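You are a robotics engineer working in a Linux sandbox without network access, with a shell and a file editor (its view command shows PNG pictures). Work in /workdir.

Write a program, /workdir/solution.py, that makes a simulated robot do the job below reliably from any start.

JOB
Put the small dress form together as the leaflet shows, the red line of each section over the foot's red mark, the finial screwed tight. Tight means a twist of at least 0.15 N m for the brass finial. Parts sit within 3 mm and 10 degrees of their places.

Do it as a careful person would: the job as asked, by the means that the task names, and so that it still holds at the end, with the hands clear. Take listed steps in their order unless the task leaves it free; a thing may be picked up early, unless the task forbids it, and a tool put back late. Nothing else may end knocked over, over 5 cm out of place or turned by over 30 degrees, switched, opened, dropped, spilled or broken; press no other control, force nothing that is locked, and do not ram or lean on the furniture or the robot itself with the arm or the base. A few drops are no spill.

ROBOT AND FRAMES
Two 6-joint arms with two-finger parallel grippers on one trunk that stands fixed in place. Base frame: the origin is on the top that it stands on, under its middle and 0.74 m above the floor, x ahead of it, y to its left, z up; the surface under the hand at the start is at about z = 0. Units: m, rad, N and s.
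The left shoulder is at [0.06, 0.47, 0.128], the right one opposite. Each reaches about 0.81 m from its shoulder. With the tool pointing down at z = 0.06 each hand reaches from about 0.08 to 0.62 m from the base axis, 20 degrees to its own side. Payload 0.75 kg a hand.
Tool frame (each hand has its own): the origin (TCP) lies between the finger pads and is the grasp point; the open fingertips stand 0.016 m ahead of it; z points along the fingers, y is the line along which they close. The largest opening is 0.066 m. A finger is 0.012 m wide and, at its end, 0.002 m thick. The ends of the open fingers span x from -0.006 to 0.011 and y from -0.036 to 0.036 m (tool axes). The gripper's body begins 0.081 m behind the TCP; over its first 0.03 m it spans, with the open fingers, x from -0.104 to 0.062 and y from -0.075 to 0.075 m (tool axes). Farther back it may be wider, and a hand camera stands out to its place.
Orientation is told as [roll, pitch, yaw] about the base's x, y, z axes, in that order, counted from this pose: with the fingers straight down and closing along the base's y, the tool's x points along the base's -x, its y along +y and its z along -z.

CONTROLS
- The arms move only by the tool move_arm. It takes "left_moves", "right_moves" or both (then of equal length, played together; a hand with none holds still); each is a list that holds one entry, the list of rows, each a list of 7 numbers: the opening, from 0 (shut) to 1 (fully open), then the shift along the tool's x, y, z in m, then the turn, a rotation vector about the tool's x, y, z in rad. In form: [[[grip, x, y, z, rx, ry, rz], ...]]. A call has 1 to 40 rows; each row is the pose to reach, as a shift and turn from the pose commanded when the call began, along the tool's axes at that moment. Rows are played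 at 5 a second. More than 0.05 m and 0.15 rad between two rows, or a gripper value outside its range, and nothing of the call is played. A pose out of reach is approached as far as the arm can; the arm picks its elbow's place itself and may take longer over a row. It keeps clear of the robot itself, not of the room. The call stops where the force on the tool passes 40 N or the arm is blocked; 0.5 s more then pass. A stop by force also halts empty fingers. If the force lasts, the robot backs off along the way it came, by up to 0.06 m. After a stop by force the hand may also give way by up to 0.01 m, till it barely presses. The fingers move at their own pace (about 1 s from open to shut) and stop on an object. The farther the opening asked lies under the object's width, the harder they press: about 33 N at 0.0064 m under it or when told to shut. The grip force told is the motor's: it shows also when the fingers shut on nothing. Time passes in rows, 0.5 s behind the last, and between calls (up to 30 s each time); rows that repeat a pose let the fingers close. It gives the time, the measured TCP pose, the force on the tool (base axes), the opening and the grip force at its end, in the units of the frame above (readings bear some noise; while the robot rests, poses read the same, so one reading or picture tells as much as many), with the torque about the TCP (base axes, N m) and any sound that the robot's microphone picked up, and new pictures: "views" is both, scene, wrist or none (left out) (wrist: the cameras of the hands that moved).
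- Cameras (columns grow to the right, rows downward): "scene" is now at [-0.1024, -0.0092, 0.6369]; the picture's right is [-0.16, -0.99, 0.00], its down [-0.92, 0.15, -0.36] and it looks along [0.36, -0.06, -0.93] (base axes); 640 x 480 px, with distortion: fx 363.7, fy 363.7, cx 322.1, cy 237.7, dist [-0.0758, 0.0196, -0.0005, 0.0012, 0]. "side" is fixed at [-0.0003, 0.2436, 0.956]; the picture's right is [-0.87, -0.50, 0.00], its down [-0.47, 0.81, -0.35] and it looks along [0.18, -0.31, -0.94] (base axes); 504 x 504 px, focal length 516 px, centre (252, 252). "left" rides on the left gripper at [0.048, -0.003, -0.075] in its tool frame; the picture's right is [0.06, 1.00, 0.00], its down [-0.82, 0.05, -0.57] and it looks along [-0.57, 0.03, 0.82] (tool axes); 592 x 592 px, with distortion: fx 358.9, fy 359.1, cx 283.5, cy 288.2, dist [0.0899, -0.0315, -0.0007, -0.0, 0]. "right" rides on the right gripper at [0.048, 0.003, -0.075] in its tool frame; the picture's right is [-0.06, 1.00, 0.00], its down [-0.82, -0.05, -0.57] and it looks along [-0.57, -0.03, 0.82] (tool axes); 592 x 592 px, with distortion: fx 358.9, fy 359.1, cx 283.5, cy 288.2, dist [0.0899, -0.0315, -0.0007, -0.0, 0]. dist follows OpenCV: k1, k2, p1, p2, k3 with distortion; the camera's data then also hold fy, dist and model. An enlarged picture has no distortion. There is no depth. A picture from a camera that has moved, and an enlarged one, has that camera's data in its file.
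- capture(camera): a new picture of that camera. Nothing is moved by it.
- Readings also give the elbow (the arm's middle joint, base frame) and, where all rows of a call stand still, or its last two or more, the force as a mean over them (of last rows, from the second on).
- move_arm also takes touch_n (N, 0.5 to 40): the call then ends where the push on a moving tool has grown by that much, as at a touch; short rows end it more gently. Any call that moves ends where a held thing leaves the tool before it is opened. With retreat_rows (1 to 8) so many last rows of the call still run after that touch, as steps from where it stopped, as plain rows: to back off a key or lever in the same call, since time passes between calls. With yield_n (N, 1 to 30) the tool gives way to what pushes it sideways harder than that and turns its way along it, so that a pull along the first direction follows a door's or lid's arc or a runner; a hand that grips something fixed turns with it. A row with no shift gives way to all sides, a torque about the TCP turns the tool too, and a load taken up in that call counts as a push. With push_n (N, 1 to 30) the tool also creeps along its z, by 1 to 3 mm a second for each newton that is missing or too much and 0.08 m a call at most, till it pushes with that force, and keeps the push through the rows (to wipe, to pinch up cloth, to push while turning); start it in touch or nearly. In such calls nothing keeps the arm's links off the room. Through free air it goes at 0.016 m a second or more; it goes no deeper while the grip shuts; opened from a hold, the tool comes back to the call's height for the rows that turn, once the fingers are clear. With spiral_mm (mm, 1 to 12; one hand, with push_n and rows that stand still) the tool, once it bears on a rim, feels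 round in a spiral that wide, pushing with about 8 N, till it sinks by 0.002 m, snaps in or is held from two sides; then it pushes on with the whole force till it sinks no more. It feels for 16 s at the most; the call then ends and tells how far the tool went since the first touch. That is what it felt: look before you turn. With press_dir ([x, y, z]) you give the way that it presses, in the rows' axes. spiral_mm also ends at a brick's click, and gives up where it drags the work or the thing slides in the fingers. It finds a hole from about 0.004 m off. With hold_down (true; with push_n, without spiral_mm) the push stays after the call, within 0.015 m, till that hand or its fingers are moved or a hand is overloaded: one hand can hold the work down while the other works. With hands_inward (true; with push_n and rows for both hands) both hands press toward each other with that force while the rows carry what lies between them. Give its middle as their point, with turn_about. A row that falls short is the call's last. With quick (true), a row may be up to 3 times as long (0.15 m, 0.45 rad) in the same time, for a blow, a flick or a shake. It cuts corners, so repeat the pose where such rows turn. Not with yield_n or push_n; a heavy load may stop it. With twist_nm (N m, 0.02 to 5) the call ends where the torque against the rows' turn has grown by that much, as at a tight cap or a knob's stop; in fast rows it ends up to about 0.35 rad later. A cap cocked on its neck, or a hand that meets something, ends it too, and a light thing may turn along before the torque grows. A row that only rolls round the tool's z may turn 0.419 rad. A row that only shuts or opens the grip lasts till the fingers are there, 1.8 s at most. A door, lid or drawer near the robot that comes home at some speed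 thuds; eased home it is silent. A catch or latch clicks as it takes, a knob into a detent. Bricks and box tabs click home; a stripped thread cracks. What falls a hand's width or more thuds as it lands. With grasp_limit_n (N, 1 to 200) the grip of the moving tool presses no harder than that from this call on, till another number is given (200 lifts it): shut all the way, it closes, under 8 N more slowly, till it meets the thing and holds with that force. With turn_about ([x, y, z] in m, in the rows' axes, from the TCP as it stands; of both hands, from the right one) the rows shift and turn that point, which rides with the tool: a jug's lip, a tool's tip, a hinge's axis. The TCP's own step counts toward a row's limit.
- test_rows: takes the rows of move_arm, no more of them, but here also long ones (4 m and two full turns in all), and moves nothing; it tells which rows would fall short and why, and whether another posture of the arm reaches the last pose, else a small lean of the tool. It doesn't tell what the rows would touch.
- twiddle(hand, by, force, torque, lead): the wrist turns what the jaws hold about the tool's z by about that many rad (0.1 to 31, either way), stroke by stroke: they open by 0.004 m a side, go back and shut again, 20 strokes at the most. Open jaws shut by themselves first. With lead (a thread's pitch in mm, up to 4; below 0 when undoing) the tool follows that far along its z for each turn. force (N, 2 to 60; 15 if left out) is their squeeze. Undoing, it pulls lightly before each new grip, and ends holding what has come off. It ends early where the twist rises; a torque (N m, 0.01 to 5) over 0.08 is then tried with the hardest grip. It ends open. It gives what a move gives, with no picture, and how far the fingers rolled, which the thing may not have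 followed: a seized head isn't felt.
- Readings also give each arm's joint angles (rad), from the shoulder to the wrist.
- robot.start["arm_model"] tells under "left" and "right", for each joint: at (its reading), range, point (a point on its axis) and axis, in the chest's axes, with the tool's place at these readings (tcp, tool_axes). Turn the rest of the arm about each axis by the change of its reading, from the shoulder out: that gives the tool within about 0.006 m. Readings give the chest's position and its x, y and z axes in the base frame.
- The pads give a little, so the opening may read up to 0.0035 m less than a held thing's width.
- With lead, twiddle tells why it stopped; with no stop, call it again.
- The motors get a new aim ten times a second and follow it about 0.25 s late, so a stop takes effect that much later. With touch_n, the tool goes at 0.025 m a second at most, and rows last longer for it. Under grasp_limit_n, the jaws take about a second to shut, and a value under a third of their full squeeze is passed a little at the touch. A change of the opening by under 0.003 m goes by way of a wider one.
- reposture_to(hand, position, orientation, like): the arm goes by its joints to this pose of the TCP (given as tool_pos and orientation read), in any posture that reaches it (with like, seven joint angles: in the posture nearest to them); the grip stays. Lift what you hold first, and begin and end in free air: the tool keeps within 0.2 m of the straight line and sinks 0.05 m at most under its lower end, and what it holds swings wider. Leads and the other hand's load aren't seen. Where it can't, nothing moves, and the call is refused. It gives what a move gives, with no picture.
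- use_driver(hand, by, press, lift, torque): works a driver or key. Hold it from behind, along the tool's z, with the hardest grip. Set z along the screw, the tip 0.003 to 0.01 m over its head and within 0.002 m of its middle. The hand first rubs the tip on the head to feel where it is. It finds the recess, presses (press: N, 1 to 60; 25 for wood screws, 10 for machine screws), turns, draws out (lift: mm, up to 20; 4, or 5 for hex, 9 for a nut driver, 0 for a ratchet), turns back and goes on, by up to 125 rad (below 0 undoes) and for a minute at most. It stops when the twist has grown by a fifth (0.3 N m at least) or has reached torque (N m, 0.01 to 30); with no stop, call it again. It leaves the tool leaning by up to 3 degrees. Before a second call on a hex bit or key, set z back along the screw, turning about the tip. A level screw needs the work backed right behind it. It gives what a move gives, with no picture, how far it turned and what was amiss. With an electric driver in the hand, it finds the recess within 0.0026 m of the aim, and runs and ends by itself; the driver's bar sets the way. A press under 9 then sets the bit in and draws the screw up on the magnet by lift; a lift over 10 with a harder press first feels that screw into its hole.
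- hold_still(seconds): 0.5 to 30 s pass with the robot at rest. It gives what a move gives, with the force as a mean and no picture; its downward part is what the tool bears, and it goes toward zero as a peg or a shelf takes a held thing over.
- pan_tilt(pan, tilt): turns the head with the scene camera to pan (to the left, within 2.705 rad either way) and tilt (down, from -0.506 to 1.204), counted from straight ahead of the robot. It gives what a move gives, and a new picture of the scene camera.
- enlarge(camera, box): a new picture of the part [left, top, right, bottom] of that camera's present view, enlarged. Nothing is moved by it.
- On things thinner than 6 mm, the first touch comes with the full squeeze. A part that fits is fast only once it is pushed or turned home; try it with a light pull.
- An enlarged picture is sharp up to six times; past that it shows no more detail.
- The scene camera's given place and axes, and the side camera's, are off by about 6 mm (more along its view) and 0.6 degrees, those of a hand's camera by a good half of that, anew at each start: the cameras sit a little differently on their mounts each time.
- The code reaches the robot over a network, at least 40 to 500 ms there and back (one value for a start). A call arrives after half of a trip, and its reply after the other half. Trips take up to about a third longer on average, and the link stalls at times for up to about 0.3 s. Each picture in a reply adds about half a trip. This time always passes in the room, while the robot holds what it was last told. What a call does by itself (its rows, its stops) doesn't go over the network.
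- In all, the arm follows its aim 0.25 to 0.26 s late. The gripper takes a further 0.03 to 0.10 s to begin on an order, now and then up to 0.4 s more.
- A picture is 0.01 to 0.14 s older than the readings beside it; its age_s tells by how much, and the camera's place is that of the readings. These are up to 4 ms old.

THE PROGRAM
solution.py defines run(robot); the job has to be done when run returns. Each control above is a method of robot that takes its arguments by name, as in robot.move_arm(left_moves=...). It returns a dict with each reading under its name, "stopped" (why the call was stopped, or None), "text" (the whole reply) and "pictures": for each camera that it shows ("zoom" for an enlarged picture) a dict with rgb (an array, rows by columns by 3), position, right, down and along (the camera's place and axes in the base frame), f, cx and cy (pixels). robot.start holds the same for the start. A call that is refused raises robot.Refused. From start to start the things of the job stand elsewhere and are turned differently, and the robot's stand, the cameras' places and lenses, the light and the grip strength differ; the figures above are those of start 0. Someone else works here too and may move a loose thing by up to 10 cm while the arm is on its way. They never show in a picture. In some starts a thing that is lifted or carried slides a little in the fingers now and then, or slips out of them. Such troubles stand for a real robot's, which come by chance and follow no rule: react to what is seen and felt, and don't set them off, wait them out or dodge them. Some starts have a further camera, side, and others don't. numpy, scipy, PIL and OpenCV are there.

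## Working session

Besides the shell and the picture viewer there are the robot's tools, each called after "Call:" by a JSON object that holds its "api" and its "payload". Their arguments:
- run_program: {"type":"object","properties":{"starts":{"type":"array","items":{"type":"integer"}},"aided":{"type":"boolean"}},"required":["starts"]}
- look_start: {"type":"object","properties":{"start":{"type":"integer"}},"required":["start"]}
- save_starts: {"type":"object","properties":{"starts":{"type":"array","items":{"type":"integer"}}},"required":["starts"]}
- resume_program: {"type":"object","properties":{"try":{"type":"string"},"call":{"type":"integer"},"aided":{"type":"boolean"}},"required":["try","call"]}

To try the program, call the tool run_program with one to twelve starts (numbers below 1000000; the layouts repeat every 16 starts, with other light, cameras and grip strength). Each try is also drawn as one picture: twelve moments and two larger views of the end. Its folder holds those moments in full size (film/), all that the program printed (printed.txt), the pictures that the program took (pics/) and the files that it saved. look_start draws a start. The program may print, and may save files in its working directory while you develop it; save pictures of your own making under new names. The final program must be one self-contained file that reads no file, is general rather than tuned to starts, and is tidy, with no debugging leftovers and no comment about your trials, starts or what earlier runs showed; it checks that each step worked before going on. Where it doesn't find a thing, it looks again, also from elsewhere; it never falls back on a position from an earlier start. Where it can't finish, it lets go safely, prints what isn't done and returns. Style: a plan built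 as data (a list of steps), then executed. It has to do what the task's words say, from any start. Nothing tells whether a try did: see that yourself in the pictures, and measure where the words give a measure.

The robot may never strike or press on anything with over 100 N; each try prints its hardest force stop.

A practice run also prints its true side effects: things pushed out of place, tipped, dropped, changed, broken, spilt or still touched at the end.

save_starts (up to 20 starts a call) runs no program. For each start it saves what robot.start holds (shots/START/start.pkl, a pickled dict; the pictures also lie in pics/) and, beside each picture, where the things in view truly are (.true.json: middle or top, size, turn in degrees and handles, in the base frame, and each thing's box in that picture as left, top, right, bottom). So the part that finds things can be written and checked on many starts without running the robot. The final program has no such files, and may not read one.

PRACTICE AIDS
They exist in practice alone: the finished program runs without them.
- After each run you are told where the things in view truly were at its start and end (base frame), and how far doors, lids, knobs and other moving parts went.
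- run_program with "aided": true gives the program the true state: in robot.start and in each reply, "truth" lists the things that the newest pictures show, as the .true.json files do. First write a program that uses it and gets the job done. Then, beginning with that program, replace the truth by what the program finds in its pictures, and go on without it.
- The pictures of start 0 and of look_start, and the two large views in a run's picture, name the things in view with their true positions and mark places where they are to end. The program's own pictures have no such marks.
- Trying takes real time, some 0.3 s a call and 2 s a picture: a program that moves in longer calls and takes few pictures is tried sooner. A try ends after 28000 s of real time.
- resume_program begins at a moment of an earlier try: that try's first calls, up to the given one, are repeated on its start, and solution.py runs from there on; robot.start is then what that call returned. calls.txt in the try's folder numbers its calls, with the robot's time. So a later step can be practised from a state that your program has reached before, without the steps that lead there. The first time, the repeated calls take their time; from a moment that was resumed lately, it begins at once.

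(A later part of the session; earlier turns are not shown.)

Call:
{"api": "run_program", "payload": {"starts": [130,131,132,133,134,135,136,137,138,139,140,141]}}

```text
start 130: the program ran to its end; ended at 946 s after 409 calls; force stops 0; side effects: none; picture: runs/045_start130/film.png
truly, at the start (base frame, m): iron foot middle [0.238, 0.032, 0.02], turned -28.0 degrees; square pole middle [0.178, -0.317, 0.028], turned 88.0 degrees; wooden column middle [0.207, -0.088, 0.018], turned -7.0 degrees; hip section middle [0.331, 0.232, 0.03], turned 49.0 degrees; waist section middle [-0.008, 0.312, 0.021], turned 91.0 degrees; bust section middle [0.004, 0.183, 0.036], turned 42.0 degrees; neck piece middle [0.287, -0.262, 0.018], turned 73.0 degrees; neck plate middle [0.183, 0.366, 0.005], turned 12.0 degrees; brass finial middle [0.089, -0.091, 0.015], turned 106.0 degrees; dress form leaflet middle [0.527, -0.133, 0.133], turned -99.0 degrees; pole board middle [0.182, -0.257, 0.011], turned -92.0 degrees; section board middle [0.172, 0.226, 0.004], turned -89.0 degrees; pink scarf middle [0.395, 0.458, 0.018], its own corners [[0.434, 0.433, 0.001], [0.495, 0.54, 0.001], [0.3, 0.551, 0.001], [0.266, 0.391, 0.001]], 37% lying open; yellow t-shirt middle [0.372, -0.494, 0.009], its own corners (two of the hem, then the upper outer ends) [[0.438, -0.373, 0.002], [0.431, -0.375, 0.016], [0.509, -0.475, 0.009], [0.518, -0.485, 0.01]], the middle of its top edge [0.276, -0.397, 0.023], 32% lying open
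truly, at the end (base frame, m): iron foot middle [0.213, 0.068, 0.02], turned -32.0 degrees; square pole middle [0.213, 0.068, 0.146], turned -120.0 degrees; wooden column middle [0.213, 0.069, 0.062], turned -32.0 degrees; hip section middle [0.214, 0.069, 0.105], turned -32.0 degrees; waist section middle [0.213, 0.068, 0.151], turned -32.0 degrees; bust section middle [0.211, 0.065, 0.207], turned -31.0 degrees; neck piece middle [0.213, 0.069, 0.252], turned 149.0 degrees; neck plate middle [0.213, 0.068, 0.267], turned 149.0 degrees; brass finial middle [0.213, 0.068, 0.286], turned 29.0 degrees; pink scarf middle [0.395, 0.458, 0.018], its own corners [[0.434, 0.433, 0.001], [0.495, 0.54, 0.001], [0.3, 0.551, 0.001], [0.266, 0.391, 0.001]], 37% lying open; yellow t-shirt middle [0.372, -0.494, 0.009], its own corners (two of the hem, then the upper outer ends) [[0.438, -0.373, 0.002], [0.431, -0.375, 0.016], [0.509, -0.475, 0.009], [0.518, -0.485, 0.01]], the middle of its top edge [0.276, -0.397, 0.023], 32% lying open; pole board middle [0.182, -0.257, 0.011], turned -92.0 degrees; section board middle [0.172, 0.226, 0.004], turned -89.0 degrees; dress form leaflet middle [0.527, -0.133, 0.133], turned -99.0 degrees
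Trying to slide on the waist section: the waist isn't where it was.
The dress form is put together.
calls 409 real 1599s cpu 160s troubles 1

start 131: the program ran to its end; ended at 978 s after 397 calls; force stops 0; side effects: none; picture: runs/045_start131/film.png
truly, at the start (base frame, m): iron foot middle [0.154, 0.011, 0.02], turned 107.0 degrees; square pole middle [0.181, -0.321, 0.028], turned 84.0 degrees; wooden column middle [0.065, -0.173, 0.026], turned 35.0 degrees; hip section middle [0.332, 0.197, 0.029], turned 144.0 degrees; waist section middle [-0.003, 0.151, 0.021], turned 150.0 degrees; bust section middle [0.223, 0.193, 0.044], turned 119.0 degrees; neck piece middle [0.288, -0.072, 0.01], turned 130.0 degrees; neck plate middle [0.098, 0.291, 0.013], turned 63.0 degrees; brass finial middle [0.297, -0.226, 0.023], turned 118.0 degrees; dress form leaflet middle [0.534, -0.114, 0.133], turned -77.0 degrees; pole board middle [0.189, -0.262, 0.011], turned -96.0 degrees; yellow t-shirt middle [0.372, -0.494, 0.009], its own corners (two of the hem, then the upper outer ends) [[0.438, -0.373, 0.002], [0.431, -0.374, 0.016], [0.509, -0.475, 0.009], [0.519, -0.485, 0.01]], the middle of its top edge [0.276, -0.397, 0.023], 32% lying open; section board middle [0.16, 0.244, 0.004], turned -86.0 degrees
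truly, at the end (base frame, m): iron foot middle [0.125, 0.044, 0.02], turned 104.0 degrees; square pole middle [0.125, 0.044, 0.146], turned -166.0 degrees; wooden column middle [0.125, 0.044, 0.062], turned -167.0 degrees; hip section middle [0.124, 0.044, 0.105], turned 102.0 degrees; waist section middle [0.126, 0.044, 0.151], turned 104.0 degrees; bust section middle [0.129, 0.045, 0.207], turned 104.0 degrees; neck piece middle [0.125, 0.045, 0.252], turned -167.0 degrees; neck plate middle [0.125, 0.044, 0.267], turned -167.0 degrees; brass finial middle [0.125, 0.044, 0.286], turned -78.0 degrees; pink scarf middle [0.395, 0.458, 0.018], its own corners [[0.434, 0.434, 0.001], [0.495, 0.54, 0.001], [0.3, 0.551, 0.001], [0.266, 0.391, 0.001]], 37% lying open; yellow t-shirt middle [0.372, -0.494, 0.009], its own corners (two of the hem, then the upper outer ends) [[0.438, -0.373, 0.002], [0.431, -0.374, 0.016], [0.509, -0.475, 0.009], [0.519, -0.485, 0.01]], the middle of its top edge [0.276, -0.397, 0.023], 32% lying open; pole board middle [0.189, -0.262, 0.011], turned -96.0 degrees; section board middle [0.16, 0.244, 0.004], turned -86.0 degrees
The dress form is put together.
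calls 397 real 1612s cpu 154s troubles 0

start 132: the program ran to its end; ended at 1128 s after 406 calls; force stops 0; side effects: none; picture: runs/045_start132/film.png
truly, at the start (base frame, m): iron foot middle [0.166, -0.035, 0.02], turned 97.0 degrees; square pole middle [0.134, -0.283, 0.028], turned 82.0 degrees; wooden column middle [0.178, -0.193, 0.026], turned -134.0 degrees; hip section middle [0.226, 0.153, 0.033], turned 172.0 degrees; waist section middle [0.078, 0.308, 0.029], turned 23.0 degrees; bust section middle [0.263, 0.263, 0.044], turned 116.0 degrees; neck piece middle [0.316, 0.065, 0.01], turned -3.0 degrees; neck plate middle [-0.019, 0.313, 0.005], turned 168.0 degrees; brass finial middle [0.119, -0.14, 0.023], turned -7.0 degrees; dress form leaflet middle [0.546, -0.132, 0.133], turned -108.0 degrees; pole board middle [0.145, -0.224, 0.011], turned -98.0 degrees; section board middle [0.162, 0.228, 0.004], turned -93.0 degrees; pink scarf middle [0.395, 0.458, 0.018], its own corners [[0.434, 0.434, 0.001], [0.495, 0.54, 0.001], [0.3, 0.551, 0.001], [0.266, 0.391, 0.001]], 37% lying open; yellow t-shirt middle [0.372, -0.494, 0.009], its own corners (two of the hem, then the upper outer ends) [[0.438, -0.373, 0.002], [0.431, -0.374, 0.016], [0.509, -0.475, 0.009], [0.519, -0.485, 0.01]], the middle of its top edge [0.276, -0.397, 0.023], 32% lying open
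truly, at the end (base frame, m): iron foot middle [0.15, -0.056, 0.02], turned 89.0 degrees; square pole middle [0.15, -0.055, 0.146], turned 178.0 degrees; wooden column middle [0.15, -0.055, 0.062], turned -2.0 degrees; hip section middle [0.149, -0.055, 0.105], turned 86.0 degrees; waist section middle [0.151, -0.055, 0.151], turned 87.0 degrees; bust section middle [0.154, -0.056, 0.207], turned 85.0 degrees; neck piece middle [0.151, -0.056, 0.252], turned -3.0 degrees; neck plate middle [0.15, -0.055, 0.267], turned -3.0 degrees; brass finial middle [0.15, -0.055, 0.286], turned 62.0 degrees; pink scarf middle [0.395, 0.458, 0.018], its own corners [[0.434, 0.434, 0.001], [0.495, 0.54, 0.001], [0.3, 0.551, 0.001], [0.266, 0.391, 0.001]], 37% lying open; yellow t-shirt middle [0.372, -0.494, 0.009], its own corners (two of the hem, then the upper outer ends) [[0.438, -0.373, 0.002], [0.431, -0.374, 0.016], [0.509, -0.475, 0.009], [0.519, -0.485, 0.01]], the middle of its top edge [0.276, -0.397, 0.023], 32% lying open; section board middle [0.162, 0.228, 0.004], turned -93.0 degrees; pole board middle [0.145, -0.224, 0.011], turned -98.0 degrees; dress form leaflet middle [0.546, -0.132, 0.133], turned -108.0 degrees
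The dress form is put together.
calls 406 real 1710s cpu 157s troubles 0

start 133: the program ran to its end; ended at 981 s after 407 calls; force stops 0; side effects: none; picture: runs/045_start133/film.png
truly, at the start (base frame, m): iron foot middle [0.139, -0.035, 0.02], turned 104.0 degrees; square pole middle [0.195, -0.315, 0.028], turned 84.0 degrees; wooden column middle [0.175, -0.216, 0.026], turned -84.0 degrees; hip section middle [0.288, 0.211, 0.033], turned -113.0 degrees; waist section middle [0.05, 0.207, 0.029], turned -132.0 degrees; bust section middle [0.19, 0.118, 0.035], turned -23.0 degrees; neck piece middle [0.25, -0.106, 0.01], turned 94.0 degrees; neck plate middle [-0.002, 0.343, 0.005], turned 77.0 degrees; brass finial middle [0.108, 0.118, 0.023], turned 95.0 degrees; dress form leaflet middle [0.554, -0.198, 0.133], turned -92.0 degrees; pole board middle [0.203, -0.255, 0.011], turned -96.0 degrees; section board middle [0.164, 0.206, 0.004], turned -94.0 degrees; pink scarf middle [0.395, 0.458, 0.018], its own corners [[0.434, 0.434, 0.001], [0.495, 0.54, 0.001], [0.3, 0.551, 0.001], [0.266, 0.391, 0.001]], 37% lying open; yellow t-shirt middle [0.372, -0.494, 0.009], its own corners (two of the hem, then the upper outer ends) [[0.438, -0.373, 0.002], [0.431, -0.374, 0.016], [0.509, -0.475, 0.009], [0.519, -0.485, 0.01]], the middle of its top edge [0.276, -0.397, 0.023], 32% lying open
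truly, at the end (base frame, m): iron foot middle [0.139, -0.035, 0.02], turned 104.0 degrees; square pole middle [0.138, -0.034, 0.146], turned -166.0 degrees; wooden column middle [0.139, -0.034, 0.062], turned 103.0 degrees; hip section middle [0.137, -0.035, 0.105], turned 103.0 degrees; waist section middle [0.139, -0.034, 0.151], turned 104.0 degrees; bust section middle [0.143, -0.034, 0.207], turned 104.0 degrees; neck piece middle [0.139, -0.035, 0.252], turned 13.0 degrees; neck plate middle [0.139, -0.035, 0.267], turned -77.0 degrees; brass finial middle [0.138, -0.034, 0.286], turned 140.0 degrees; pink scarf middle [0.395, 0.458, 0.018], its own corners [[0.434, 0.434, 0.001], [0.495, 0.54, 0.001], [0.3, 0.551, 0.001], [0.266, 0.391, 0.001]], 37% lying open; yellow t-shirt middle [0.372, -0.494, 0.009], its own corners (two of the hem, then the upper outer ends) [[0.438, -0.373, 0.002], [0.431, -0.374, 0.016], [0.509, -0.475, 0.009], [0.519, -0.485, 0.01]], the middle of its top edge [0.276, -0.397, 0.023], 32% lying open; pole board middle [0.203, -0.255, 0.011], turned -96.0 degrees; dress form leaflet middle [0.554, -0.198, 0.133], turned -92.0 degrees; section board middle [0.164, 0.206, 0.004], turned -94.0 degrees
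The dress form is put together.
calls 407 real 1638s cpu 165s troubles 0

start 134: the program ran to its end; ended at 943 s after 384 calls; force stops 0; side effects: none; picture: runs/045_start134/film.png
truly, at the start (base frame, m): iron foot middle [0.155, 0.012, 0.02], turned 168.0 degrees; square pole middle [0.184, -0.249, 0.028], turned 99.0 degrees; wooden column middle [0.113, -0.146, 0.026], turned -9.0 degrees; hip section middle [0.215, 0.297, 0.033], turned 150.0 degrees; waist section middle [0.076, 0.143, 0.021], turned -147.0 degrees; bust section middle [0.024, 0.23, 0.044], turned -1.0 degrees; neck piece middle [0.323, 0.097, 0.01], turned 77.0 degrees; neck plate middle [0.341, 0.163, 0.005], turned 38.0 degrees; brass finial middle [0.231, -0.104, 0.023], turned -180.0 degrees; dress form leaflet middle [0.533, -0.074, 0.133], turned -76.0 degrees; pole board middle [0.176, -0.189, 0.011], turned -81.0 degrees; section board middle [0.158, 0.27, 0.004], turned -90.0 degrees; yellow t-shirt middle [0.372, -0.444, 0.009], its own corners (two of the hem, then the upper outer ends) [[0.438, -0.323, 0.002], [0.431, -0.325, 0.016], [0.509, -0.425, 0.009], [0.518, -0.435, 0.01]], the middle of its top edge [0.276, -0.347, 0.023], 32% lying open; pink scarf middle [0.395, 0.508, 0.018], its own corners [[0.434, 0.483, 0.001], [0.495, 0.59, 0.001], [0.3, 0.601, 0.001], [0.266, 0.441, 0.001]], 37% lying open
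truly, at the end (base frame, m): iron foot middle [0.176, 0.052, 0.02], turned 167.0 degrees; square pole middle [0.176, 0.052, 0.146], turned -101.0 degrees; wooden column middle [0.176, 0.052, 0.062], turned 78.0 degrees; hip section middle [0.177, 0.051, 0.105], turned 168.0 degrees; waist section middle [0.177, 0.053, 0.151], turned 167.0 degrees; bust section middle [0.177, 0.056, 0.207], turned 167.0 degrees; neck piece middle [0.176, 0.052, 0.252], turned 167.0 degrees; neck plate middle [0.176, 0.052, 0.267], turned 78.0 degrees; brass finial middle [0.176, 0.052, 0.286], turned -62.0 degrees; yellow t-shirt middle [0.372, -0.444, 0.009], its own corners (two of the hem, then the upper outer ends) [[0.438, -0.323, 0.002], [0.431, -0.325, 0.016], [0.509, -0.425, 0.009], [0.518, -0.435, 0.01]], the middle of its top edge [0.276, -0.347, 0.023], 32% lying open; pink scarf middle [0.395, 0.508, 0.018], its own corners [[0.434, 0.483, 0.001], [0.495, 0.59, 0.001], [0.3, 0.601, 0.001], [0.266, 0.441, 0.001]], 37% lying open; section board middle [0.158, 0.27, 0.004], turned -90.0 degrees; pole board middle [0.176, -0.189, 0.011], turned -81.0 degrees
The dress form is put together.
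calls 384 real 1680s cpu 201s troubles 0

start 135: the program ran to its end; ended at 604 s after 178 calls; force stops 0; side effects: none; picture: runs/045_start135/film.png
truly, at the start (base frame, m): iron foot middle [0.19, 0.004, 0.02], turned -91.0 degrees; square pole middle [0.176, -0.299, 0.028], turned 94.0 degrees; wooden column middle [0.206, -0.098, 0.018], turned -160.0 degrees; hip section middle [0.088, 0.298, 0.033], turned 70.0 degrees; waist section middle [0.079, 0.141, 0.029], turned 113.0 degrees; bust section middle [0.301, 0.058, 0.036], turned -81.0 degrees; neck piece middle [0.165, 0.096, 0.01], turned 173.0 degrees; neck plate middle [-0.006, 0.195, 0.005], turned -71.0 degrees; brass finial middle [0.291, -0.029, 0.015], turned -83.0 degrees; dress form leaflet middle [0.487, -0.108, 0.133], turned -89.0 degrees; section board middle [0.158, 0.22, 0.004], turned -90.0 degrees; pole board middle [0.173, -0.239, 0.011], turned -86.0 degrees; pink scarf middle [0.395, 0.458, 0.018], its own corners [[0.434, 0.434, 0.001], [0.495, 0.54, 0.001], [0.3, 0.551, 0.001], [0.266, 0.391, 0.001]], 37% lying open; yellow t-shirt middle [0.372, -0.494, 0.009], its own corners (two of the hem, then the upper outer ends) [[0.438, -0.373, 0.002], [0.431, -0.374, 0.016], [0.509, -0.475, 0.009], [0.519, -0.485, 0.01]], the middle of its top edge [0.276, -0.397, 0.023], 32% lying open
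truly, at the end (base frame, m): iron foot middle [0.19, 0.004, 0.02], turned -91.0 degrees; square pole middle [0.191, 0.004, 0.146], turned 179.0 degrees; wooden column middle [0.206, -0.098, 0.018], turned -160.0 degrees; hip section middle [0.088, 0.298, 0.033], turned 70.0 degrees; waist section middle [0.079, 0.141, 0.029], turned 113.0 degrees; bust section middle [0.301, 0.058, 0.036], turned -81.0 degrees; neck piece middle [0.165, 0.096, 0.01], turned 173.0 degrees; neck plate middle [-0.006, 0.195, 0.005], turned -71.0 degrees; brass finial middle [0.291, -0.029, 0.015], turned -83.0 degrees; pink scarf middle [0.395, 0.458, 0.018], its own corners [[0.434, 0.434, 0.001], [0.495, 0.54, 0.001], [0.3, 0.551, 0.001], [0.266, 0.391, 0.001]], 37% lying open; yellow t-shirt middle [0.372, -0.494, 0.009], its own corners (two of the hem, then the upper outer ends) [[0.438, -0.373, 0.002], [0.431, -0.374, 0.016], [0.509, -0.475, 0.009], [0.519, -0.485, 0.01]], the middle of its top edge [0.276, -0.397, 0.023], 32% lying open; pole board middle [0.173, -0.239, 0.011], turned -86.0 degrees; dress form leaflet middle [0.487, -0.108, 0.133], turned -89.0 degrees
Trying to slide on the column: the column isn't where it was.
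Trying to slide on the column: the column isn't where it was.
Trying to slide on the column: the column isn't where it was.
Trying to slide on the column: the column isn't where it was.
Trying to slide on the column: the column isn't where it was.
Trying to slide on the column: the column can't be pushed to a better place.
Trying to slide on the column: the column can't be pushed to a better place.
Trying to slide on the column: the column can't be pushed to a better place.
Trying to slide on the column: the column can't be pushed to a better place.
Trying to slide on the column: the column can't be pushed to a better place.
Trying to slide on the column: the column can't be pushed to a better place.
Trying to slide on the column: the column can't be pushed to a better place.
Not done: slide on the column; slide on the hip section; slide on the waist section; slide on the bust section; slide on the neck piece; slide on the neck plate; screw the finial on; look the form over.
calls 178 real 1195s cpu 293s troubles 13

start 136: the program ran to its end; ended at 1132 s after 421 calls; force stops 0; side effects: none; picture: runs/045_start136/film.png
truly, at the start (base frame, m): iron foot middle [0.188, -0.06, 0.02], turned -90.0 degrees; square pole middle [0.124, -0.331, 0.028], turned 78.0 degrees; wooden column middle [0.277, -0.051, 0.018], turned 1.0 degrees; hip section middle [0.071, 0.33, 0.025], turned -18.0 degrees; waist section middle [0.027, 0.17, 0.029], turned 22.0 degrees; bust section middle [0.197, 0.211, 0.044], turned -173.0 degrees; neck piece middle [0.232, 0.034, 0.01], turned -175.0 degrees; neck plate middle [0.179, 0.081, 0.013], turned -169.0 degrees; brass finial middle [0.016, -0.109, 0.015], turned 9.0 degrees; yellow t-shirt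 middle [0.372, -0.544, 0.009], its own corners (two of the hem, then the upper outer ends) [[0.438, -0.423, 0.002], [0.431, -0.425, 0.016], [0.509, -0.525, 0.009], [0.518, -0.535, 0.01]], the middle of its top edge [0.276, -0.447, 0.023], 32% lying open; dress form leaflet middle [0.449, -0.095, 0.133], turned -93.0 degrees; section board middle [0.162, 0.171, 0.004], turned -87.0 degrees; pink scarf middle [0.395, 0.408, 0.018], its own corners [[0.434, 0.383, 0.001], [0.495, 0.49, 0.001], [0.3, 0.501, 0.001], [0.266, 0.341, 0.001]], 37% lying open; pole board middle [0.138, -0.273, 0.011], turned -102.0 degrees
truly, at the end (base frame, m): iron foot middle [0.188, -0.06, 0.02], turned -90.0 degrees; square pole middle [0.188, -0.06, 0.146], turned -180.0 degrees; wooden column middle [0.188, -0.06, 0.062], turned -1.0 degrees; hip section middle [0.19, -0.06, 0.105], turned -91.0 degrees; waist section middle [0.187, -0.06, 0.151], turned -91.0 degrees; bust section middle [0.184, -0.06, 0.207], turned -91.0 degrees; neck piece middle [0.188, -0.06, 0.252], turned -91.0 degrees; neck plate middle [0.188, -0.06, 0.267], turned -91.0 degrees; brass finial middle [0.188, -0.06, 0.286], turned -100.0 degrees; pink scarf middle [0.395, 0.408, 0.018], its own corners [[0.434, 0.383, 0.001], [0.495, 0.49, 0.001], [0.3, 0.501, 0.001], [0.266, 0.341, 0.001]], 37% lying open; yellow t-shirt middle [0.372, -0.544, 0.009], its own corners (two of the hem, then the upper outer ends) [[0.438, -0.423, 0.002], [0.431, -0.425, 0.016], [0.509, -0.525, 0.009], [0.518, -0.535, 0.01]], the middle of its top edge [0.276, -0.447, 0.023], 32% lying open; pole board middle [0.138, -0.273, 0.011], turned -102.0 degrees; dress form leaflet middle [0.449, -0.095, 0.133], turned -93.0 degrees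; section board middle [0.162, 0.17, 0.004], turned -87.0 degrees
Trying to stand the pole in the foot: the pole can't be pushed to a better place.
Trying to stand the pole in the foot: the pole can't be pushed to a better place.
Trying to stand the pole in the foot: the pole can't be pushed to a better place.
The dress form is put together.
calls 421 real 1854s cpu 234s troubles 3

start 137: the program ran to its end; ended at 1215 s after 453 calls; force stops 0; side effects: none; picture: runs/045_start137/film.png
truly, at the start (base frame, m): iron foot middle [0.193, 0.003, 0.02], turned -92.0 degrees; square pole middle [0.155, -0.239, 0.028], turned 88.0 degrees; wooden column middle [0.179, 0.112, 0.018], turned 7.0 degrees; hip section middle [0.049, 0.303, 0.033], turned 68.0 degrees; waist section middle [0.091, 0.188, 0.027], turned -74.0 degrees; bust section middle [0.225, 0.287, 0.044], turned -91.0 degrees; neck piece middle [0.189, -0.304, 0.01], turned 144.0 degrees; neck plate middle [0.331, 0.219, 0.005], turned -179.0 degrees; brass finial middle [0.155, -0.062, 0.013], turned 100.0 degrees; dress form leaflet middle [0.521, -0.053, 0.133], turned -80.0 degrees; section board middle [0.152, 0.289, 0.004], turned -94.0 degrees; pole board middle [0.159, -0.179, 0.011], turned -92.0 degrees; yellow t-shirt middle [0.372, -0.444, 0.009], its own corners (two of the hem, then the upper outer ends) [[0.438, -0.323, 0.002], [0.431, -0.324, 0.016], [0.509, -0.425, 0.009], [0.518, -0.435, 0.01]], the middle of its top edge [0.276, -0.347, 0.023], 32% lying open; pink scarf middle [0.395, 0.508, 0.018], its own corners [[0.434, 0.484, 0.001], [0.495, 0.59, 0.001], [0.3, 0.601, 0.001], [0.265, 0.441, 0.001]], 37% lying open
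truly, at the end (base frame, m): iron foot middle [0.173, 0.041, 0.02], turned -88.0 degrees; square pole middle [0.173, 0.041, 0.146], turned -178.0 degrees; wooden column middle [0.173, 0.041, 0.062], turned 91.0 degrees; hip section middle [0.174, 0.042, 0.105], turned -89.0 degrees; waist section middle [0.172, 0.042, 0.151], turned -89.0 degrees; bust section middle [0.169, 0.041, 0.207], turned -87.0 degrees; neck piece middle [0.173, 0.042, 0.252], turned -89.0 degrees; neck plate middle [0.173, 0.042, 0.267], turned -87.0 degrees; brass finial middle [0.173, 0.041, 0.286], turned -161.0 degrees; pink scarf middle [0.395, 0.508, 0.018], its own corners [[0.434, 0.484, 0.001], [0.495, 0.59, 0.001], [0.3, 0.601, 0.001], [0.265, 0.441, 0.001]], 37% lying open; yellow t-shirt middle [0.372, -0.444, 0.009], its own corners (two of the hem, then the upper outer ends) [[0.438, -0.323, 0.002], [0.431, -0.324, 0.016], [0.509, -0.425, 0.009], [0.518, -0.435, 0.01]], the middle of its top edge [0.276, -0.347, 0.023], 32% lying open; section board middle [0.152, 0.289, 0.004], turned -94.0 degrees; pole board middle [0.159, -0.179, 0.011], turned -92.0 degrees
Trying to slide on the hip section: the hip isn't where it was.
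The dress form is put together.
calls 453 real 1947s cpu 292s troubles 1

start 138: the program ran to its end; ended at 1062 s after 384 calls; force stops 0; side effects: none; picture: runs/045_start138/film.png
truly, at the start (base frame, m): iron foot middle [0.26, -0.044, 0.02], turned -142.0 degrees; square pole middle [0.117, -0.286, 0.028], turned 90.0 degrees; wooden column middle [0.118, 0.063, 0.018], turned -149.0 degrees; hip section middle [0.167, 0.177, 0.033], turned -14.0 degrees; waist section middle [0.008, 0.185, 0.027], turned 31.0 degrees; bust section middle [0.157, 0.299, 0.044], turned -11.0 degrees; neck piece middle [0.164, -0.349, 0.01], turned -28.0 degrees; neck plate middle [0.249, 0.092, 0.005], turned 38.0 degrees; brass finial middle [0.069, -0.237, 0.023], turned -68.0 degrees; pink scarf middle [0.395, 0.458, 0.018], its own corners [[0.434, 0.434, 0.001], [0.495, 0.54, 0.001], [0.3, 0.551, 0.001], [0.266, 0.391, 0.001]], 37% lying open; yellow t-shirt middle [0.372, -0.494, 0.009], its own corners (two of the hem, then the upper outer ends) [[0.438, -0.373, 0.002], [0.431, -0.374, 0.016], [0.509, -0.475, 0.009], [0.519, -0.485, 0.01]], the middle of its top edge [0.276, -0.397, 0.023], 32% lying open; dress form leaflet middle [0.55, -0.129, 0.133], turned -81.0 degrees; section board middle [0.158, 0.22, 0.004], turned -90.0 degrees
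truly, at the end (base frame, m): iron foot middle [0.241, -0.08, 0.02], turned -146.0 degrees; square pole middle [0.24, -0.08, 0.146], turned -143.0 degrees; wooden column middle [0.241, -0.08, 0.062], turned -144.0 degrees; hip section middle [0.241, -0.081, 0.105], turned -144.0 degrees; waist section middle [0.24, -0.08, 0.151], turned -144.0 degrees; bust section middle [0.238, -0.077, 0.207], turned -144.0 degrees; neck piece middle [0.241, -0.08, 0.252], turned -144.0 degrees; neck plate middle [0.24, -0.08, 0.267], turned 36.0 degrees; brass finial middle [0.24, -0.08, 0.286], turned -154.0 degrees; yellow t-shirt middle [0.372, -0.494, 0.009], its own corners (two of the hem, then the upper outer ends) [[0.438, -0.373, 0.002], [0.431, -0.374, 0.016], [0.509, -0.475, 0.009], [0.519, -0.485, 0.01]], the middle of its top edge [0.276, -0.397, 0.023], 32% lying open; pink scarf middle [0.395, 0.458, 0.018], its own corners [[0.434, 0.434, 0.001], [0.495, 0.54, 0.001], [0.3, 0.551, 0.001], [0.266, 0.391, 0.001]], 37% lying open; section board middle [0.158, 0.22, 0.004], turned -90.0 degrees; pole board middle [0.119, -0.226, 0.011], turned -90.0 degrees; dress form leaflet middle [0.55, -0.129, 0.133], turned -81.0 degrees
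The dress form is put together.
calls 384 real 1719s cpu 180s troubles 0

start 139: the program ran to its end; ended at 933 s after 363 calls; force stops 0; side effects: none; picture: runs/045_start139/film.png
truly, at the start (base frame, m): iron foot middle [0.181, -0.022, 0.02], turned -117.0 degrees; square pole middle [0.156, -0.34, 0.028], turned 90.0 degrees; wooden column middle [0.016, -0.184, 0.022], turned 124.0 degrees; hip section middle [0.312, -0.036, 0.025], turned -82.0 degrees; waist section middle [0.026, 0.123, 0.029], turned -112.0 degrees; bust section middle [0.155, 0.152, 0.044], turned 160.0 degrees; neck piece middle [0.323, -0.208, 0.01], turned 143.0 degrees; neck plate middle [0.297, 0.227, 0.013], turned 158.0 degrees; brass finial middle [0.17, -0.137, 0.015], turned -9.0 degrees; pink scarf middle [0.395, 0.408, 0.018], its own corners [[0.434, 0.383, 0.001], [0.495, 0.49, 0.001], [0.3, 0.501, 0.001], [0.266, 0.341, 0.001]], 37% lying open; yellow t-shirt middle [0.372, -0.544, 0.009], its own corners (two of the hem, then the upper outer ends) [[0.438, -0.423, 0.002], [0.431, -0.425, 0.016], [0.509, -0.525, 0.009], [0.518, -0.535, 0.01]], the middle of its top edge [0.276, -0.447, 0.023], 32% lying open; dress form leaflet middle [0.49, -0.185, 0.133], turned -96.0 degrees; pole board middle [0.158, -0.28, 0.011], turned -90.0 degrees; section board middle [0.163, 0.186, 0.004], turned -92.0 degrees
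truly, at the end (base frame, m): iron foot middle [0.158, -0.05, 0.02], turned -124.0 degrees; square pole middle [0.158, -0.05, 0.146], turned -123.0 degrees; wooden column middle [0.158, -0.05, 0.062], turned 55.0 degrees; hip section middle [0.159, -0.051, 0.105], turned -125.0 degrees; waist section middle [0.158, -0.049, 0.151], turned -125.0 degrees; bust section middle [0.155, -0.048, 0.207], turned -123.0 degrees; neck piece middle [0.158, -0.05, 0.252], turned -125.0 degrees; neck plate middle [0.159, -0.05, 0.267], turned -125.0 degrees; brass finial middle [0.158, -0.05, 0.286], turned 25.0 degrees; pink scarf middle [0.395, 0.408, 0.018], its own corners [[0.434, 0.383, 0.001], [0.495, 0.49, 0.001], [0.3, 0.501, 0.001], [0.266, 0.341, 0.001]], 37% lying open; yellow t-shirt middle [0.372, -0.544, 0.009], its own corners (two of the hem, then the upper outer ends) [[0.438, -0.423, 0.002], [0.431, -0.425, 0.016], [0.509, -0.525, 0.009], [0.518, -0.535, 0.01]], the middle of its top edge [0.276, -0.447, 0.023], 32% lying open; pole board middle [0.158, -0.28, 0.011], turned -90.0 degrees; dress form leaflet middle [0.49, -0.185, 0.133], turned -96.0 degrees; section board middle [0.163, 0.186, 0.004], turned -92.0 degrees
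The dress form is put together.
calls 363 real 1556s cpu 166s troubles 0

start 140: the program ran to its end; ended at 1019 s after 396 calls; force stops 0; side effects: none; picture: runs/045_start140/film.png
truly, at the start (base frame, m): iron foot middle [0.241, -0.036, 0.02], turned 30.0 degrees; square pole middle [0.156, -0.34, 0.028], turned 90.0 degrees; wooden column middle [0.22, -0.219, 0.026], turned 160.0 degrees; hip section middle [0.34, 0.142, 0.025], turned -97.0 degrees; waist section middle [0.102, 0.132, 0.029], turned 177.0 degrees; bust section middle [0.136, 0.281, 0.042], turned -79.0 degrees; neck piece middle [0.289, -0.21, 0.018], turned 115.0 degrees; neck plate middle [0.1, 0.014, 0.005], turned -17.0 degrees; brass finial middle [0.308, -0.161, 0.015], turned 83.0 degrees; pink scarf middle [0.395, 0.408, 0.018], its own corners [[0.434, 0.383, 0.001], [0.495, 0.49, 0.001], [0.3, 0.501, 0.001], [0.266, 0.341, 0.001]], 37% lying open; yellow t-shirt middle [0.372, -0.544, 0.009], its own corners (two of the hem, then the upper outer ends) [[0.438, -0.423, 0.002], [0.431, -0.425, 0.016], [0.509, -0.525, 0.009], [0.518, -0.535, 0.01]], the middle of its top edge [0.276, -0.447, 0.023], 32% lying open; dress form leaflet middle [0.554, -0.238, 0.133], turned -91.0 degrees; pole board middle [0.158, -0.28, 0.011], turned -90.0 degrees; section board middle [0.134, 0.177, 0.004], turned -93.0 degrees
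truly, at the end (base frame, m): iron foot middle [0.225, -0.061, 0.02], turned 32.0 degrees; square pole middle [0.225, -0.061, 0.146], turned 120.0 degrees; wooden column middle [0.225, -0.061, 0.062], turned -151.0 degrees; hip section middle [0.225, -0.06, 0.105], turned 29.0 degrees; waist section middle [0.225, -0.061, 0.151], turned 28.0 degrees; bust section middle [0.226, -0.065, 0.207], turned 29.0 degrees; neck piece middle [0.225, -0.061, 0.252], turned 119.0 degrees; neck plate middle [0.225, -0.061, 0.267], turned -151.0 degrees; brass finial middle [0.225, -0.061, 0.286], turned -67.0 degrees; pink scarf middle [0.395, 0.408, 0.018], its own corners [[0.434, 0.383, 0.001], [0.495, 0.49, 0.001], [0.3, 0.501, 0.001], [0.266, 0.341, 0.001]], 37% lying open; yellow t-shirt middle [0.372, -0.544, 0.009], its own corners (two of the hem, then the upper outer ends) [[0.438, -0.423, 0.002], [0.431, -0.425, 0.016], [0.509, -0.525, 0.009], [0.518, -0.535, 0.01]], the middle of its top edge [0.276, -0.447, 0.023], 32% lying open; dress form leaflet middle [0.554, -0.238, 0.133], turned -91.0 degrees; pole board middle [0.158, -0.28, 0.011], turned -90.0 degrees; section board middle [0.134, 0.177, 0.004], turned -93.0 degrees
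The dress form is put together.
calls 396 real 1671s cpu 169s troubles 0

start 141: the program ran to its end; ended at 1294 s after 459 calls; force stops 0; side effects: none; picture: runs/045_start141/film.png
truly, at the start (base frame, m): iron foot middle [0.142, -0.014, 0.02], turned 26.0 degrees; square pole middle [0.202, -0.316, 0.028], turned 100.0 degrees; wooden column middle [0.334, -0.108, 0.018], turned 44.0 degrees; hip section middle [0.192, 0.313, 0.033], turned 5.0 degrees; waist section middle [0.104, 0.119, 0.028], turned 89.0 degrees; bust section middle [0.3, 0.065, 0.036], turned -110.0 degrees; neck piece middle [0.126, -0.228, 0.018], turned -91.0 degrees; neck plate middle [0.048, 0.348, 0.005], turned 96.0 degrees; brass finial middle [0.226, 0.094, 0.015], turned 169.0 degrees; dress form leaflet middle [0.48, -0.084, 0.133], turned -93.0 degrees; pole board middle [0.193, -0.257, 0.011], turned -80.0 degrees; yellow t-shirt middle [0.372, -0.494, 0.009], its own corners (two of the hem, then the upper outer ends) [[0.438, -0.373, 0.002], [0.431, -0.375, 0.016], [0.509, -0.475, 0.009], [0.518, -0.485, 0.01]], the middle of its top edge [0.276, -0.397, 0.023], 32% lying open; section board middle [0.158, 0.22, 0.004], turned -90.0 degrees
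truly, at the end (base frame, m): iron foot middle [0.109, -0.037, 0.02], turned 19.0 degrees; square pole middle [0.109, -0.037, 0.146], turned -160.0 degrees; wooden column middle [0.109, -0.037, 0.062], turned -161.0 degrees; hip section middle [0.109, -0.036, 0.105], turned 19.0 degrees; waist section middle [0.109, -0.038, 0.151], turned 19.0 degrees; bust section middle [0.11, -0.041, 0.207], turned 20.0 degrees; neck piece middle [0.109, -0.037, 0.252], turned -71.0 degrees; neck plate middle [0.109, -0.037, 0.267], turned -72.0 degrees; brass finial middle [0.109, -0.037, 0.286], turned 145.0 degrees; yellow t-shirt middle [0.372, -0.494, 0.009], its own corners (two of the hem, then the upper outer ends) [[0.438, -0.373, 0.002], [0.431, -0.375, 0.016], [0.509, -0.475, 0.009], [0.518, -0.485, 0.01]], the middle of its top edge [0.276, -0.397, 0.023], 32% lying open; pink scarf middle [0.395, 0.458, 0.018], its own corners [[0.434, 0.433, 0.001], [0.495, 0.54, 0.001], [0.3, 0.551, 0.001], [0.266, 0.391, 0.001]], 37% lying open; pole board middle [0.193, -0.257, 0.011], turned -80.0 degrees; section board middle [0.158, 0.22, 0.004], turned -90.0 degrees
Trying to slide on the bust section: the bust isn't where it was.
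The dress form is put together.
calls 459 real 1960s cpu 212s troubles 1
```

```bash
cd /workdir; export LC_ALL=C OMP_NUM_THREADS=1; cat tools_n.sh; ls runs | tail -15; wc -l src/*.py; diff -r src old/src_ctx11b && echo same
```

```text
#!/bin/sh
# notes of run $1 between calls $2 and $3, leaving out sightings of things other than those matching $4
awk -v a=$2 -v b=$3 '$1>=a && $1<=b' runs/$1/notes.txt | awk -v k="${4:-zzz}" '!/ see / || $4 ~ k' | cut -c1-135
042_start120
043_start120
044_start120
045_start130
045_start131
045_start132
045_start133
045_start134
045_start135
045_start136
045_start137
045_start138
045_start139
045_start140
045_start141
   119 src/a_head.py
   160 src/b_shapes.py
    93 src/bb_belief.py
    84 src/c_things.py
   218 src/e_fit.py
   121 src/f_find.py
   109 src/g_arm.py
   213 src/h_hand.py
   127 src/i_room.py
   280 src/j_cell.py
   375 src/k_holds.py
   335 src/m_work.py
   359 src/p_form.py
    47 src/z_plan.py
  2640 total
same
```

```bash
cd /workdir; grep -n -i "column" runs/045_start135/notes.txt | cut -c1-260 | head -70; cat runs/045_start135/printed.txt | head -40
```

```text
16: 11    cand column 0.71
17: 12    see scene column True 0.77 n203 d3.0 first 0.75 (0.0 -0.1 0.2)(-0.2 -0.1 -0.1)
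18: 12   find column True (-7 196 -20) tilt 13
67: 24    see hand column False 0.16 n118 d1.0 (0.9 0.5 0.1)(0.1 -0.2 -0.1)
109: 36    see hand column None 0.15 n20 d0.9 (0.1 0.2 0.9)(0.2 0.1 -0.2)
131: 41    see scene column False 0.23 n72 d0.9 (-0.5 -0.9 -0.9)(1.5 -0.8 0.0)
137: 47    see scene column False 0.34 n142 d0.8 (-0.4 -0.1 -0.4)(1.1 -1.0 0.3)
138: 47    cand column 0.71
139: 48    see scene column True 0.75 n203 d2.9 first 0.75 (0.0 0.0 -0.1)(-0.1 -0.1 0.1)
140: 48   find column True (-15 187 -14) tilt 13
190: 77 FIT column 438s
196: 79    see scene column False 0.26 n70 d0.7 (-0.3 -1.2 -0.7)(1.7 -0.6 0.2)
202: 85    see scene column False 0.34 n136 d0.7 (-0.2 -0.7 -0.3)(1.2 -0.4 -0.0)
203: 85    cand column 0.71
204: 86    see scene column True 0.77 n205 d2.9 first 0.76 (0.0 0.2 -0.7)(0.1 0.1 0.1)
205: 86   find column True (-20 177 -11) tilt 13
206: 86 FETCH column 457s
207: 86 BRING_WITHIN_REACH column 457s
208: 86   awkward column 0.07
209: 86 STAND_UP column 457s
210: 86  choose column left angle 56 (-2.9 1.7 21.2) direct
211: 86 PICK  column  470s
212: 86 APPROACH  column 470s
215: 89    see hand column False 0.38 n188 d1.5 first 0.36 (1.4 4.7 3.4)(2.0 0.8 0.9)
216: 89    cand column 0.12
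217: 89   find column False (-27 161 17) tilt 3
218: 89 TROUBLE the column isn't where it was
221: 90 FIT column 516s
232: 98    cand column 0.74
233: 99    see scene column True 0.79 n203 d2.9 first 0.73 (-0.0 0.1 -0.1)(0.2 0.1 0.1)
234: 99   find column True (-25 169 -10) tilt 13
235: 99 FETCH column 534s
236: 99 BRING_WITHIN_REACH column 534s
237: 99   awkward column 0.07
238: 99 STAND_UP column 534s
239: 99  choose column left angle 56 (1.7 2.9 21.2) direct
240: 99 PICK  column  561s
241: 99 APPROACH  column 561s
244:103    see hand column False 0.33 n191 d1.5 first 0.30 (2.6 1.8 -0.2)(-2.0 -1.7 -1.7)
245:103    cand column 0.06
246:103   find column False (-30 154 17) tilt 2
247:103 TROUBLE the column isn't where it was
250:105 FIT column 648s
261:113    cand column 0.74
262:114    see scene column True 0.77 n204 d2.9 first 0.77 (-0.0 0.1 -0.3)(0.2 0.1 0.2)
263:114   find column True (-28 162 -8) tilt 13
264:114 FETCH column 662s
265:114 BRING_WITHIN_REACH column 662s
266:114   awkward column 0.07
267:114 STAND_UP column 662s
268:114  choose column left angle 56 (3.3 0.0 21.2) direct
269:114 PICK  column  677s
270:114 APPROACH  column 677s
273:117    see hand column False 0.20 n192 d1.7 first 0.12 (-0.9 7.7 -4.7)(0.3 -0.7 2.1)
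274:117    cand column 0.36
275:117   find column False (-33 149 17) tilt 2
276:117 TROUBLE the column isn't where it was
279:118 FIT column 700s
290:126    cand column 0.70
291:127    see scene column True 0.77 n205 d2.9 first 0.76 (0.1 0.1 -0.2)(-0.2 -0.3 0.1)
292:127   find column True (-31 157 -7) tilt 13
293:127 FETCH column 717s
294:127 BRING_WITHIN_REACH column 717s
295:127   awkward column 0.07
296:127 STAND_UP column 717s
297:127  choose column left angle -15 (-0.5 -0.9 22.9) (200 180 8)
298:127 PICK  column  753s
299:127 APPROACH  column 753s
302:130    see hand column False 0.84 n135 d0.9 first 0.30 (-1.2 3.4 -19.3)(-2.0 2.3 0.9)
303:130    cand column 0.86
Trying to slide on the column: the column isn't where it was.
Trying to slide on the column: the column isn't where it was.
Trying to slide on the column: the column isn't where it was.
Trying to slide on the column: the column isn't where it was.
Trying to slide on the column: the column isn't where it was.
Trying to slide on the column: the column can't be pushed to a better place.
Trying to slide on the column: the column can't be pushed to a better place.
Trying to slide on the column: the column can't be pushed to a better place.
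Trying to slide on the column: the column can't be pushed to a better place.
Trying to slide on the column: the column can't be pushed to a better place.
Trying to slide on the column: the column can't be pushed to a better place.
Trying to slide on the column: the column can't be pushed to a better place.
Not done: slide on the column; slide on the hip section; slide on the waist section; slide on the bust section; slide on the neck piece; slide on the neck plate; screw the finial on; look the form over.
calls 178 real 1195s cpu 293s troubles 13
```

```bash
cd /workdir; export LC_ALL=C OMP_NUM_THREADS=1; sed -n 1,60p runs/045_start135/notes.txt | cut -c1-150; cat tmp/v1.py; ls runs/045_start135; ls runs/045_start135/pics | head -30
```

```text
  0 CLEAR_VIEW 0s
  2   move left 1 to (332 471 275) err (2.0 0.6 -3.1)(-0.1 -0.1 0.1) F (1 1 1)
  4   move right 1 to (330 -470 276) err (-0.1 -0.1 -2.0)(0.1 0.2 -0.0) F (1 1 0)
  4 SURVEY 10s
  5    cast (4.94 0.03 0.10)
 11    cand foot 0.85
 11   find foot True (185 -4 22) tilt 0
 11    cand pole 0.75
 11   find pole True (168 -307 34) tilt 90
 11    cand bust 0.93
 11   find bust True (297 50 37) tilt 1
 11    cand hip 0.93
 11   find hip True (85 293 34) tilt 0
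 11    cand waist 0.91
 11   find waist True (74 135 32) tilt 0
 11    cand column 0.71
 12    see scene column True 0.77 n203 d3.0 first 0.75 (0.0 -0.1 0.2)(-0.2 -0.1 -0.1)
 12   find column True (-7 196 -20) tilt 13
 12    cand plate 0.82
 13    see scene plate True 0.63 n201 d3.3 first 0.61 (-0.2 0.1 0.4)(-0.2 -0.5 0.1)
 13   find plate True (208 -108 22) tilt 22
 13    cand finial 0.76
 14   find finial True (286 -37 17) tilt 0
 14    cand neck 0.86
 15   find neck True (161 89 14) tilt 0
 15    cand section board 0.75
 15   find section board True (156 214 3) tilt 0
 15    cand pole board 0.83
 15   find pole board True (165 -246 10) tilt 1
 15    cand leaflet 0.96
 15   find leaflet True (459 -117 140) tilt 1
 15 CALIBRATE  203s
 16   move left 1 to (123 108 207) err (-1.2 1.2 -0.0)(0.0 -0.2 0.3) F (-0 2 -2)
 17    cast (5.01 0.04 0.09)
 17    front foot 0
 17    see hand foot True 0.72 n207 d30.5 (52.5 31.3 -10.8)(1.9 -1.9 2.8)
 17    see hand pole False 0.25 n151 d7.7 (-11.6 3.3 -7.4)(0.5 2.1 -0.8)
 17    front bust 0
 17    see hand bust True 0.70 n27 d3.1 (2.0 -3.9 2.6)(0.9 -0.4 -2.8)
 17    front waist 0
 17    see hand waist True 0.82 n105 d2.7 (-0.1 0.4 -8.9)(-0.3 -2.3 -0.6)
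 17    see hand plate False 0.24 n55 d2.5 (-7.4 0.4 12.4)(0.7 1.8 -1.1)
 17    see hand neck True 0.74 n84 d1.2 (-0.3 -0.8 0.2)(-0.0 0.1 0.2)
 17    see hand section board True 0.90 n97 d1.6 (-0.3 -0.8 -1.6)(-0.2 0.5 -0.4)
 17    see hand pole board True 0.88 n148 d2.0 (-2.0 -0.1 1.6)(-0.2 0.7 0.2)
 18   move left 1 to (182 214 112) err (0.5 0.6 0.7)(0.2 0.3 -0.2) F (-0 -0 -1)
 19    cast (5.01 0.04 0.09)
 19    see hand hip True 0.84 n178 d7.6 (4.8 1.3 -0.9)(1.6 -3.0 -0.5)
 19    front waist 33
 19    see hand waist True 0.90 n53 d2.6 (-0.1 0.3 -1.0)(0.3 0.0 -0.3)
 19    see hand section board True 0.96 n67 d1.3 (0.0 0.6 1.9)(0.3 -0.1 0.5)
 21   move left 1 to (103 -87 146) err (0.2 -0.1 4.2)(-0.1 0.0 -0.2) F (-1 4 -2)
 22    cast (4.95 0.04 0.08)
 22    see hand foot True 0.71 n262 d5.8 (-14.7 18.4 -5.3)(-0.1 0.4 -0.5)
 22    see hand bust True 0.82 n162 d1.2 (1.5 -0.5 0.9)(-0.1 -0.0 1.5)
 22    see hand plate True 0.54 n57 d2.3 (-2.0 3.0 2.9)(1.1 -0.7 -0.6)
 22    see hand finial True 0.63 n19 d0.9 (1.1 -1.6 -0.2)(0.1 -0.0 0.6)
 22    see hand neck True 0.68 n22 d0.8 (-0.3 0.0 0.1)(0.0 0.0 -0.0)
 22    see hand section board True 0.94 n96 d1.0 (0.2 -0.1 -0.6)(-0.2 0.2 -0.1)
 22    see hand pole board True 0.66 n71 d1.3 (-0.2 -0.9 1.4)(-0.5 0.0 -0.5)
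exec(open('exp/lib.py').read())
import sys
run=sys.argv[1]; P=pics(run); ims=[]
for n in map(int,sys.argv[2:]):
    im=cv2.imread(P[n]); im=cv2.resize(im,(int(im.shape[1]*430/im.shape[0]),430)); cv2.putText(im,str(n),(5,20),0,0.7,(0,0,255),2); ims.append(im)
rows=[ims[i:i+3] for i in range(0,len(ims),3)]; W=max(sum(i.shape[1] for i in r) for r in rows)
cv2.imwrite('tmp/v.png',np.vstack([np.pad(np.hstack(r),((0,0),(0,W-sum(i.shape[1] for i in r)),(0,0))) for r in rows]))
calls.txt
film
film.png
log.pkl
notes.txt
pics
printed.txt
solution.py
000_left.json
000_left.png
000_right.json
000_right.png
000_scene.json
000_scene.png
000_side.json
000_side.png
006_scene.json
006_scene.png
007_zoom.json
007_zoom.png
008_zoom.json
008_zoom.png
009_zoom.json
009_zoom.png
010_zoom.json
010_zoom.png
011_zoom.json
011_zoom.png
012_zoom.json
012_zoom.png
013_zoom.json
013_zoom.png
015_zoom.json
015_zoom.png
016_zoom.json
016_zoom.png
018_zoom.json
018_zoom.png
```

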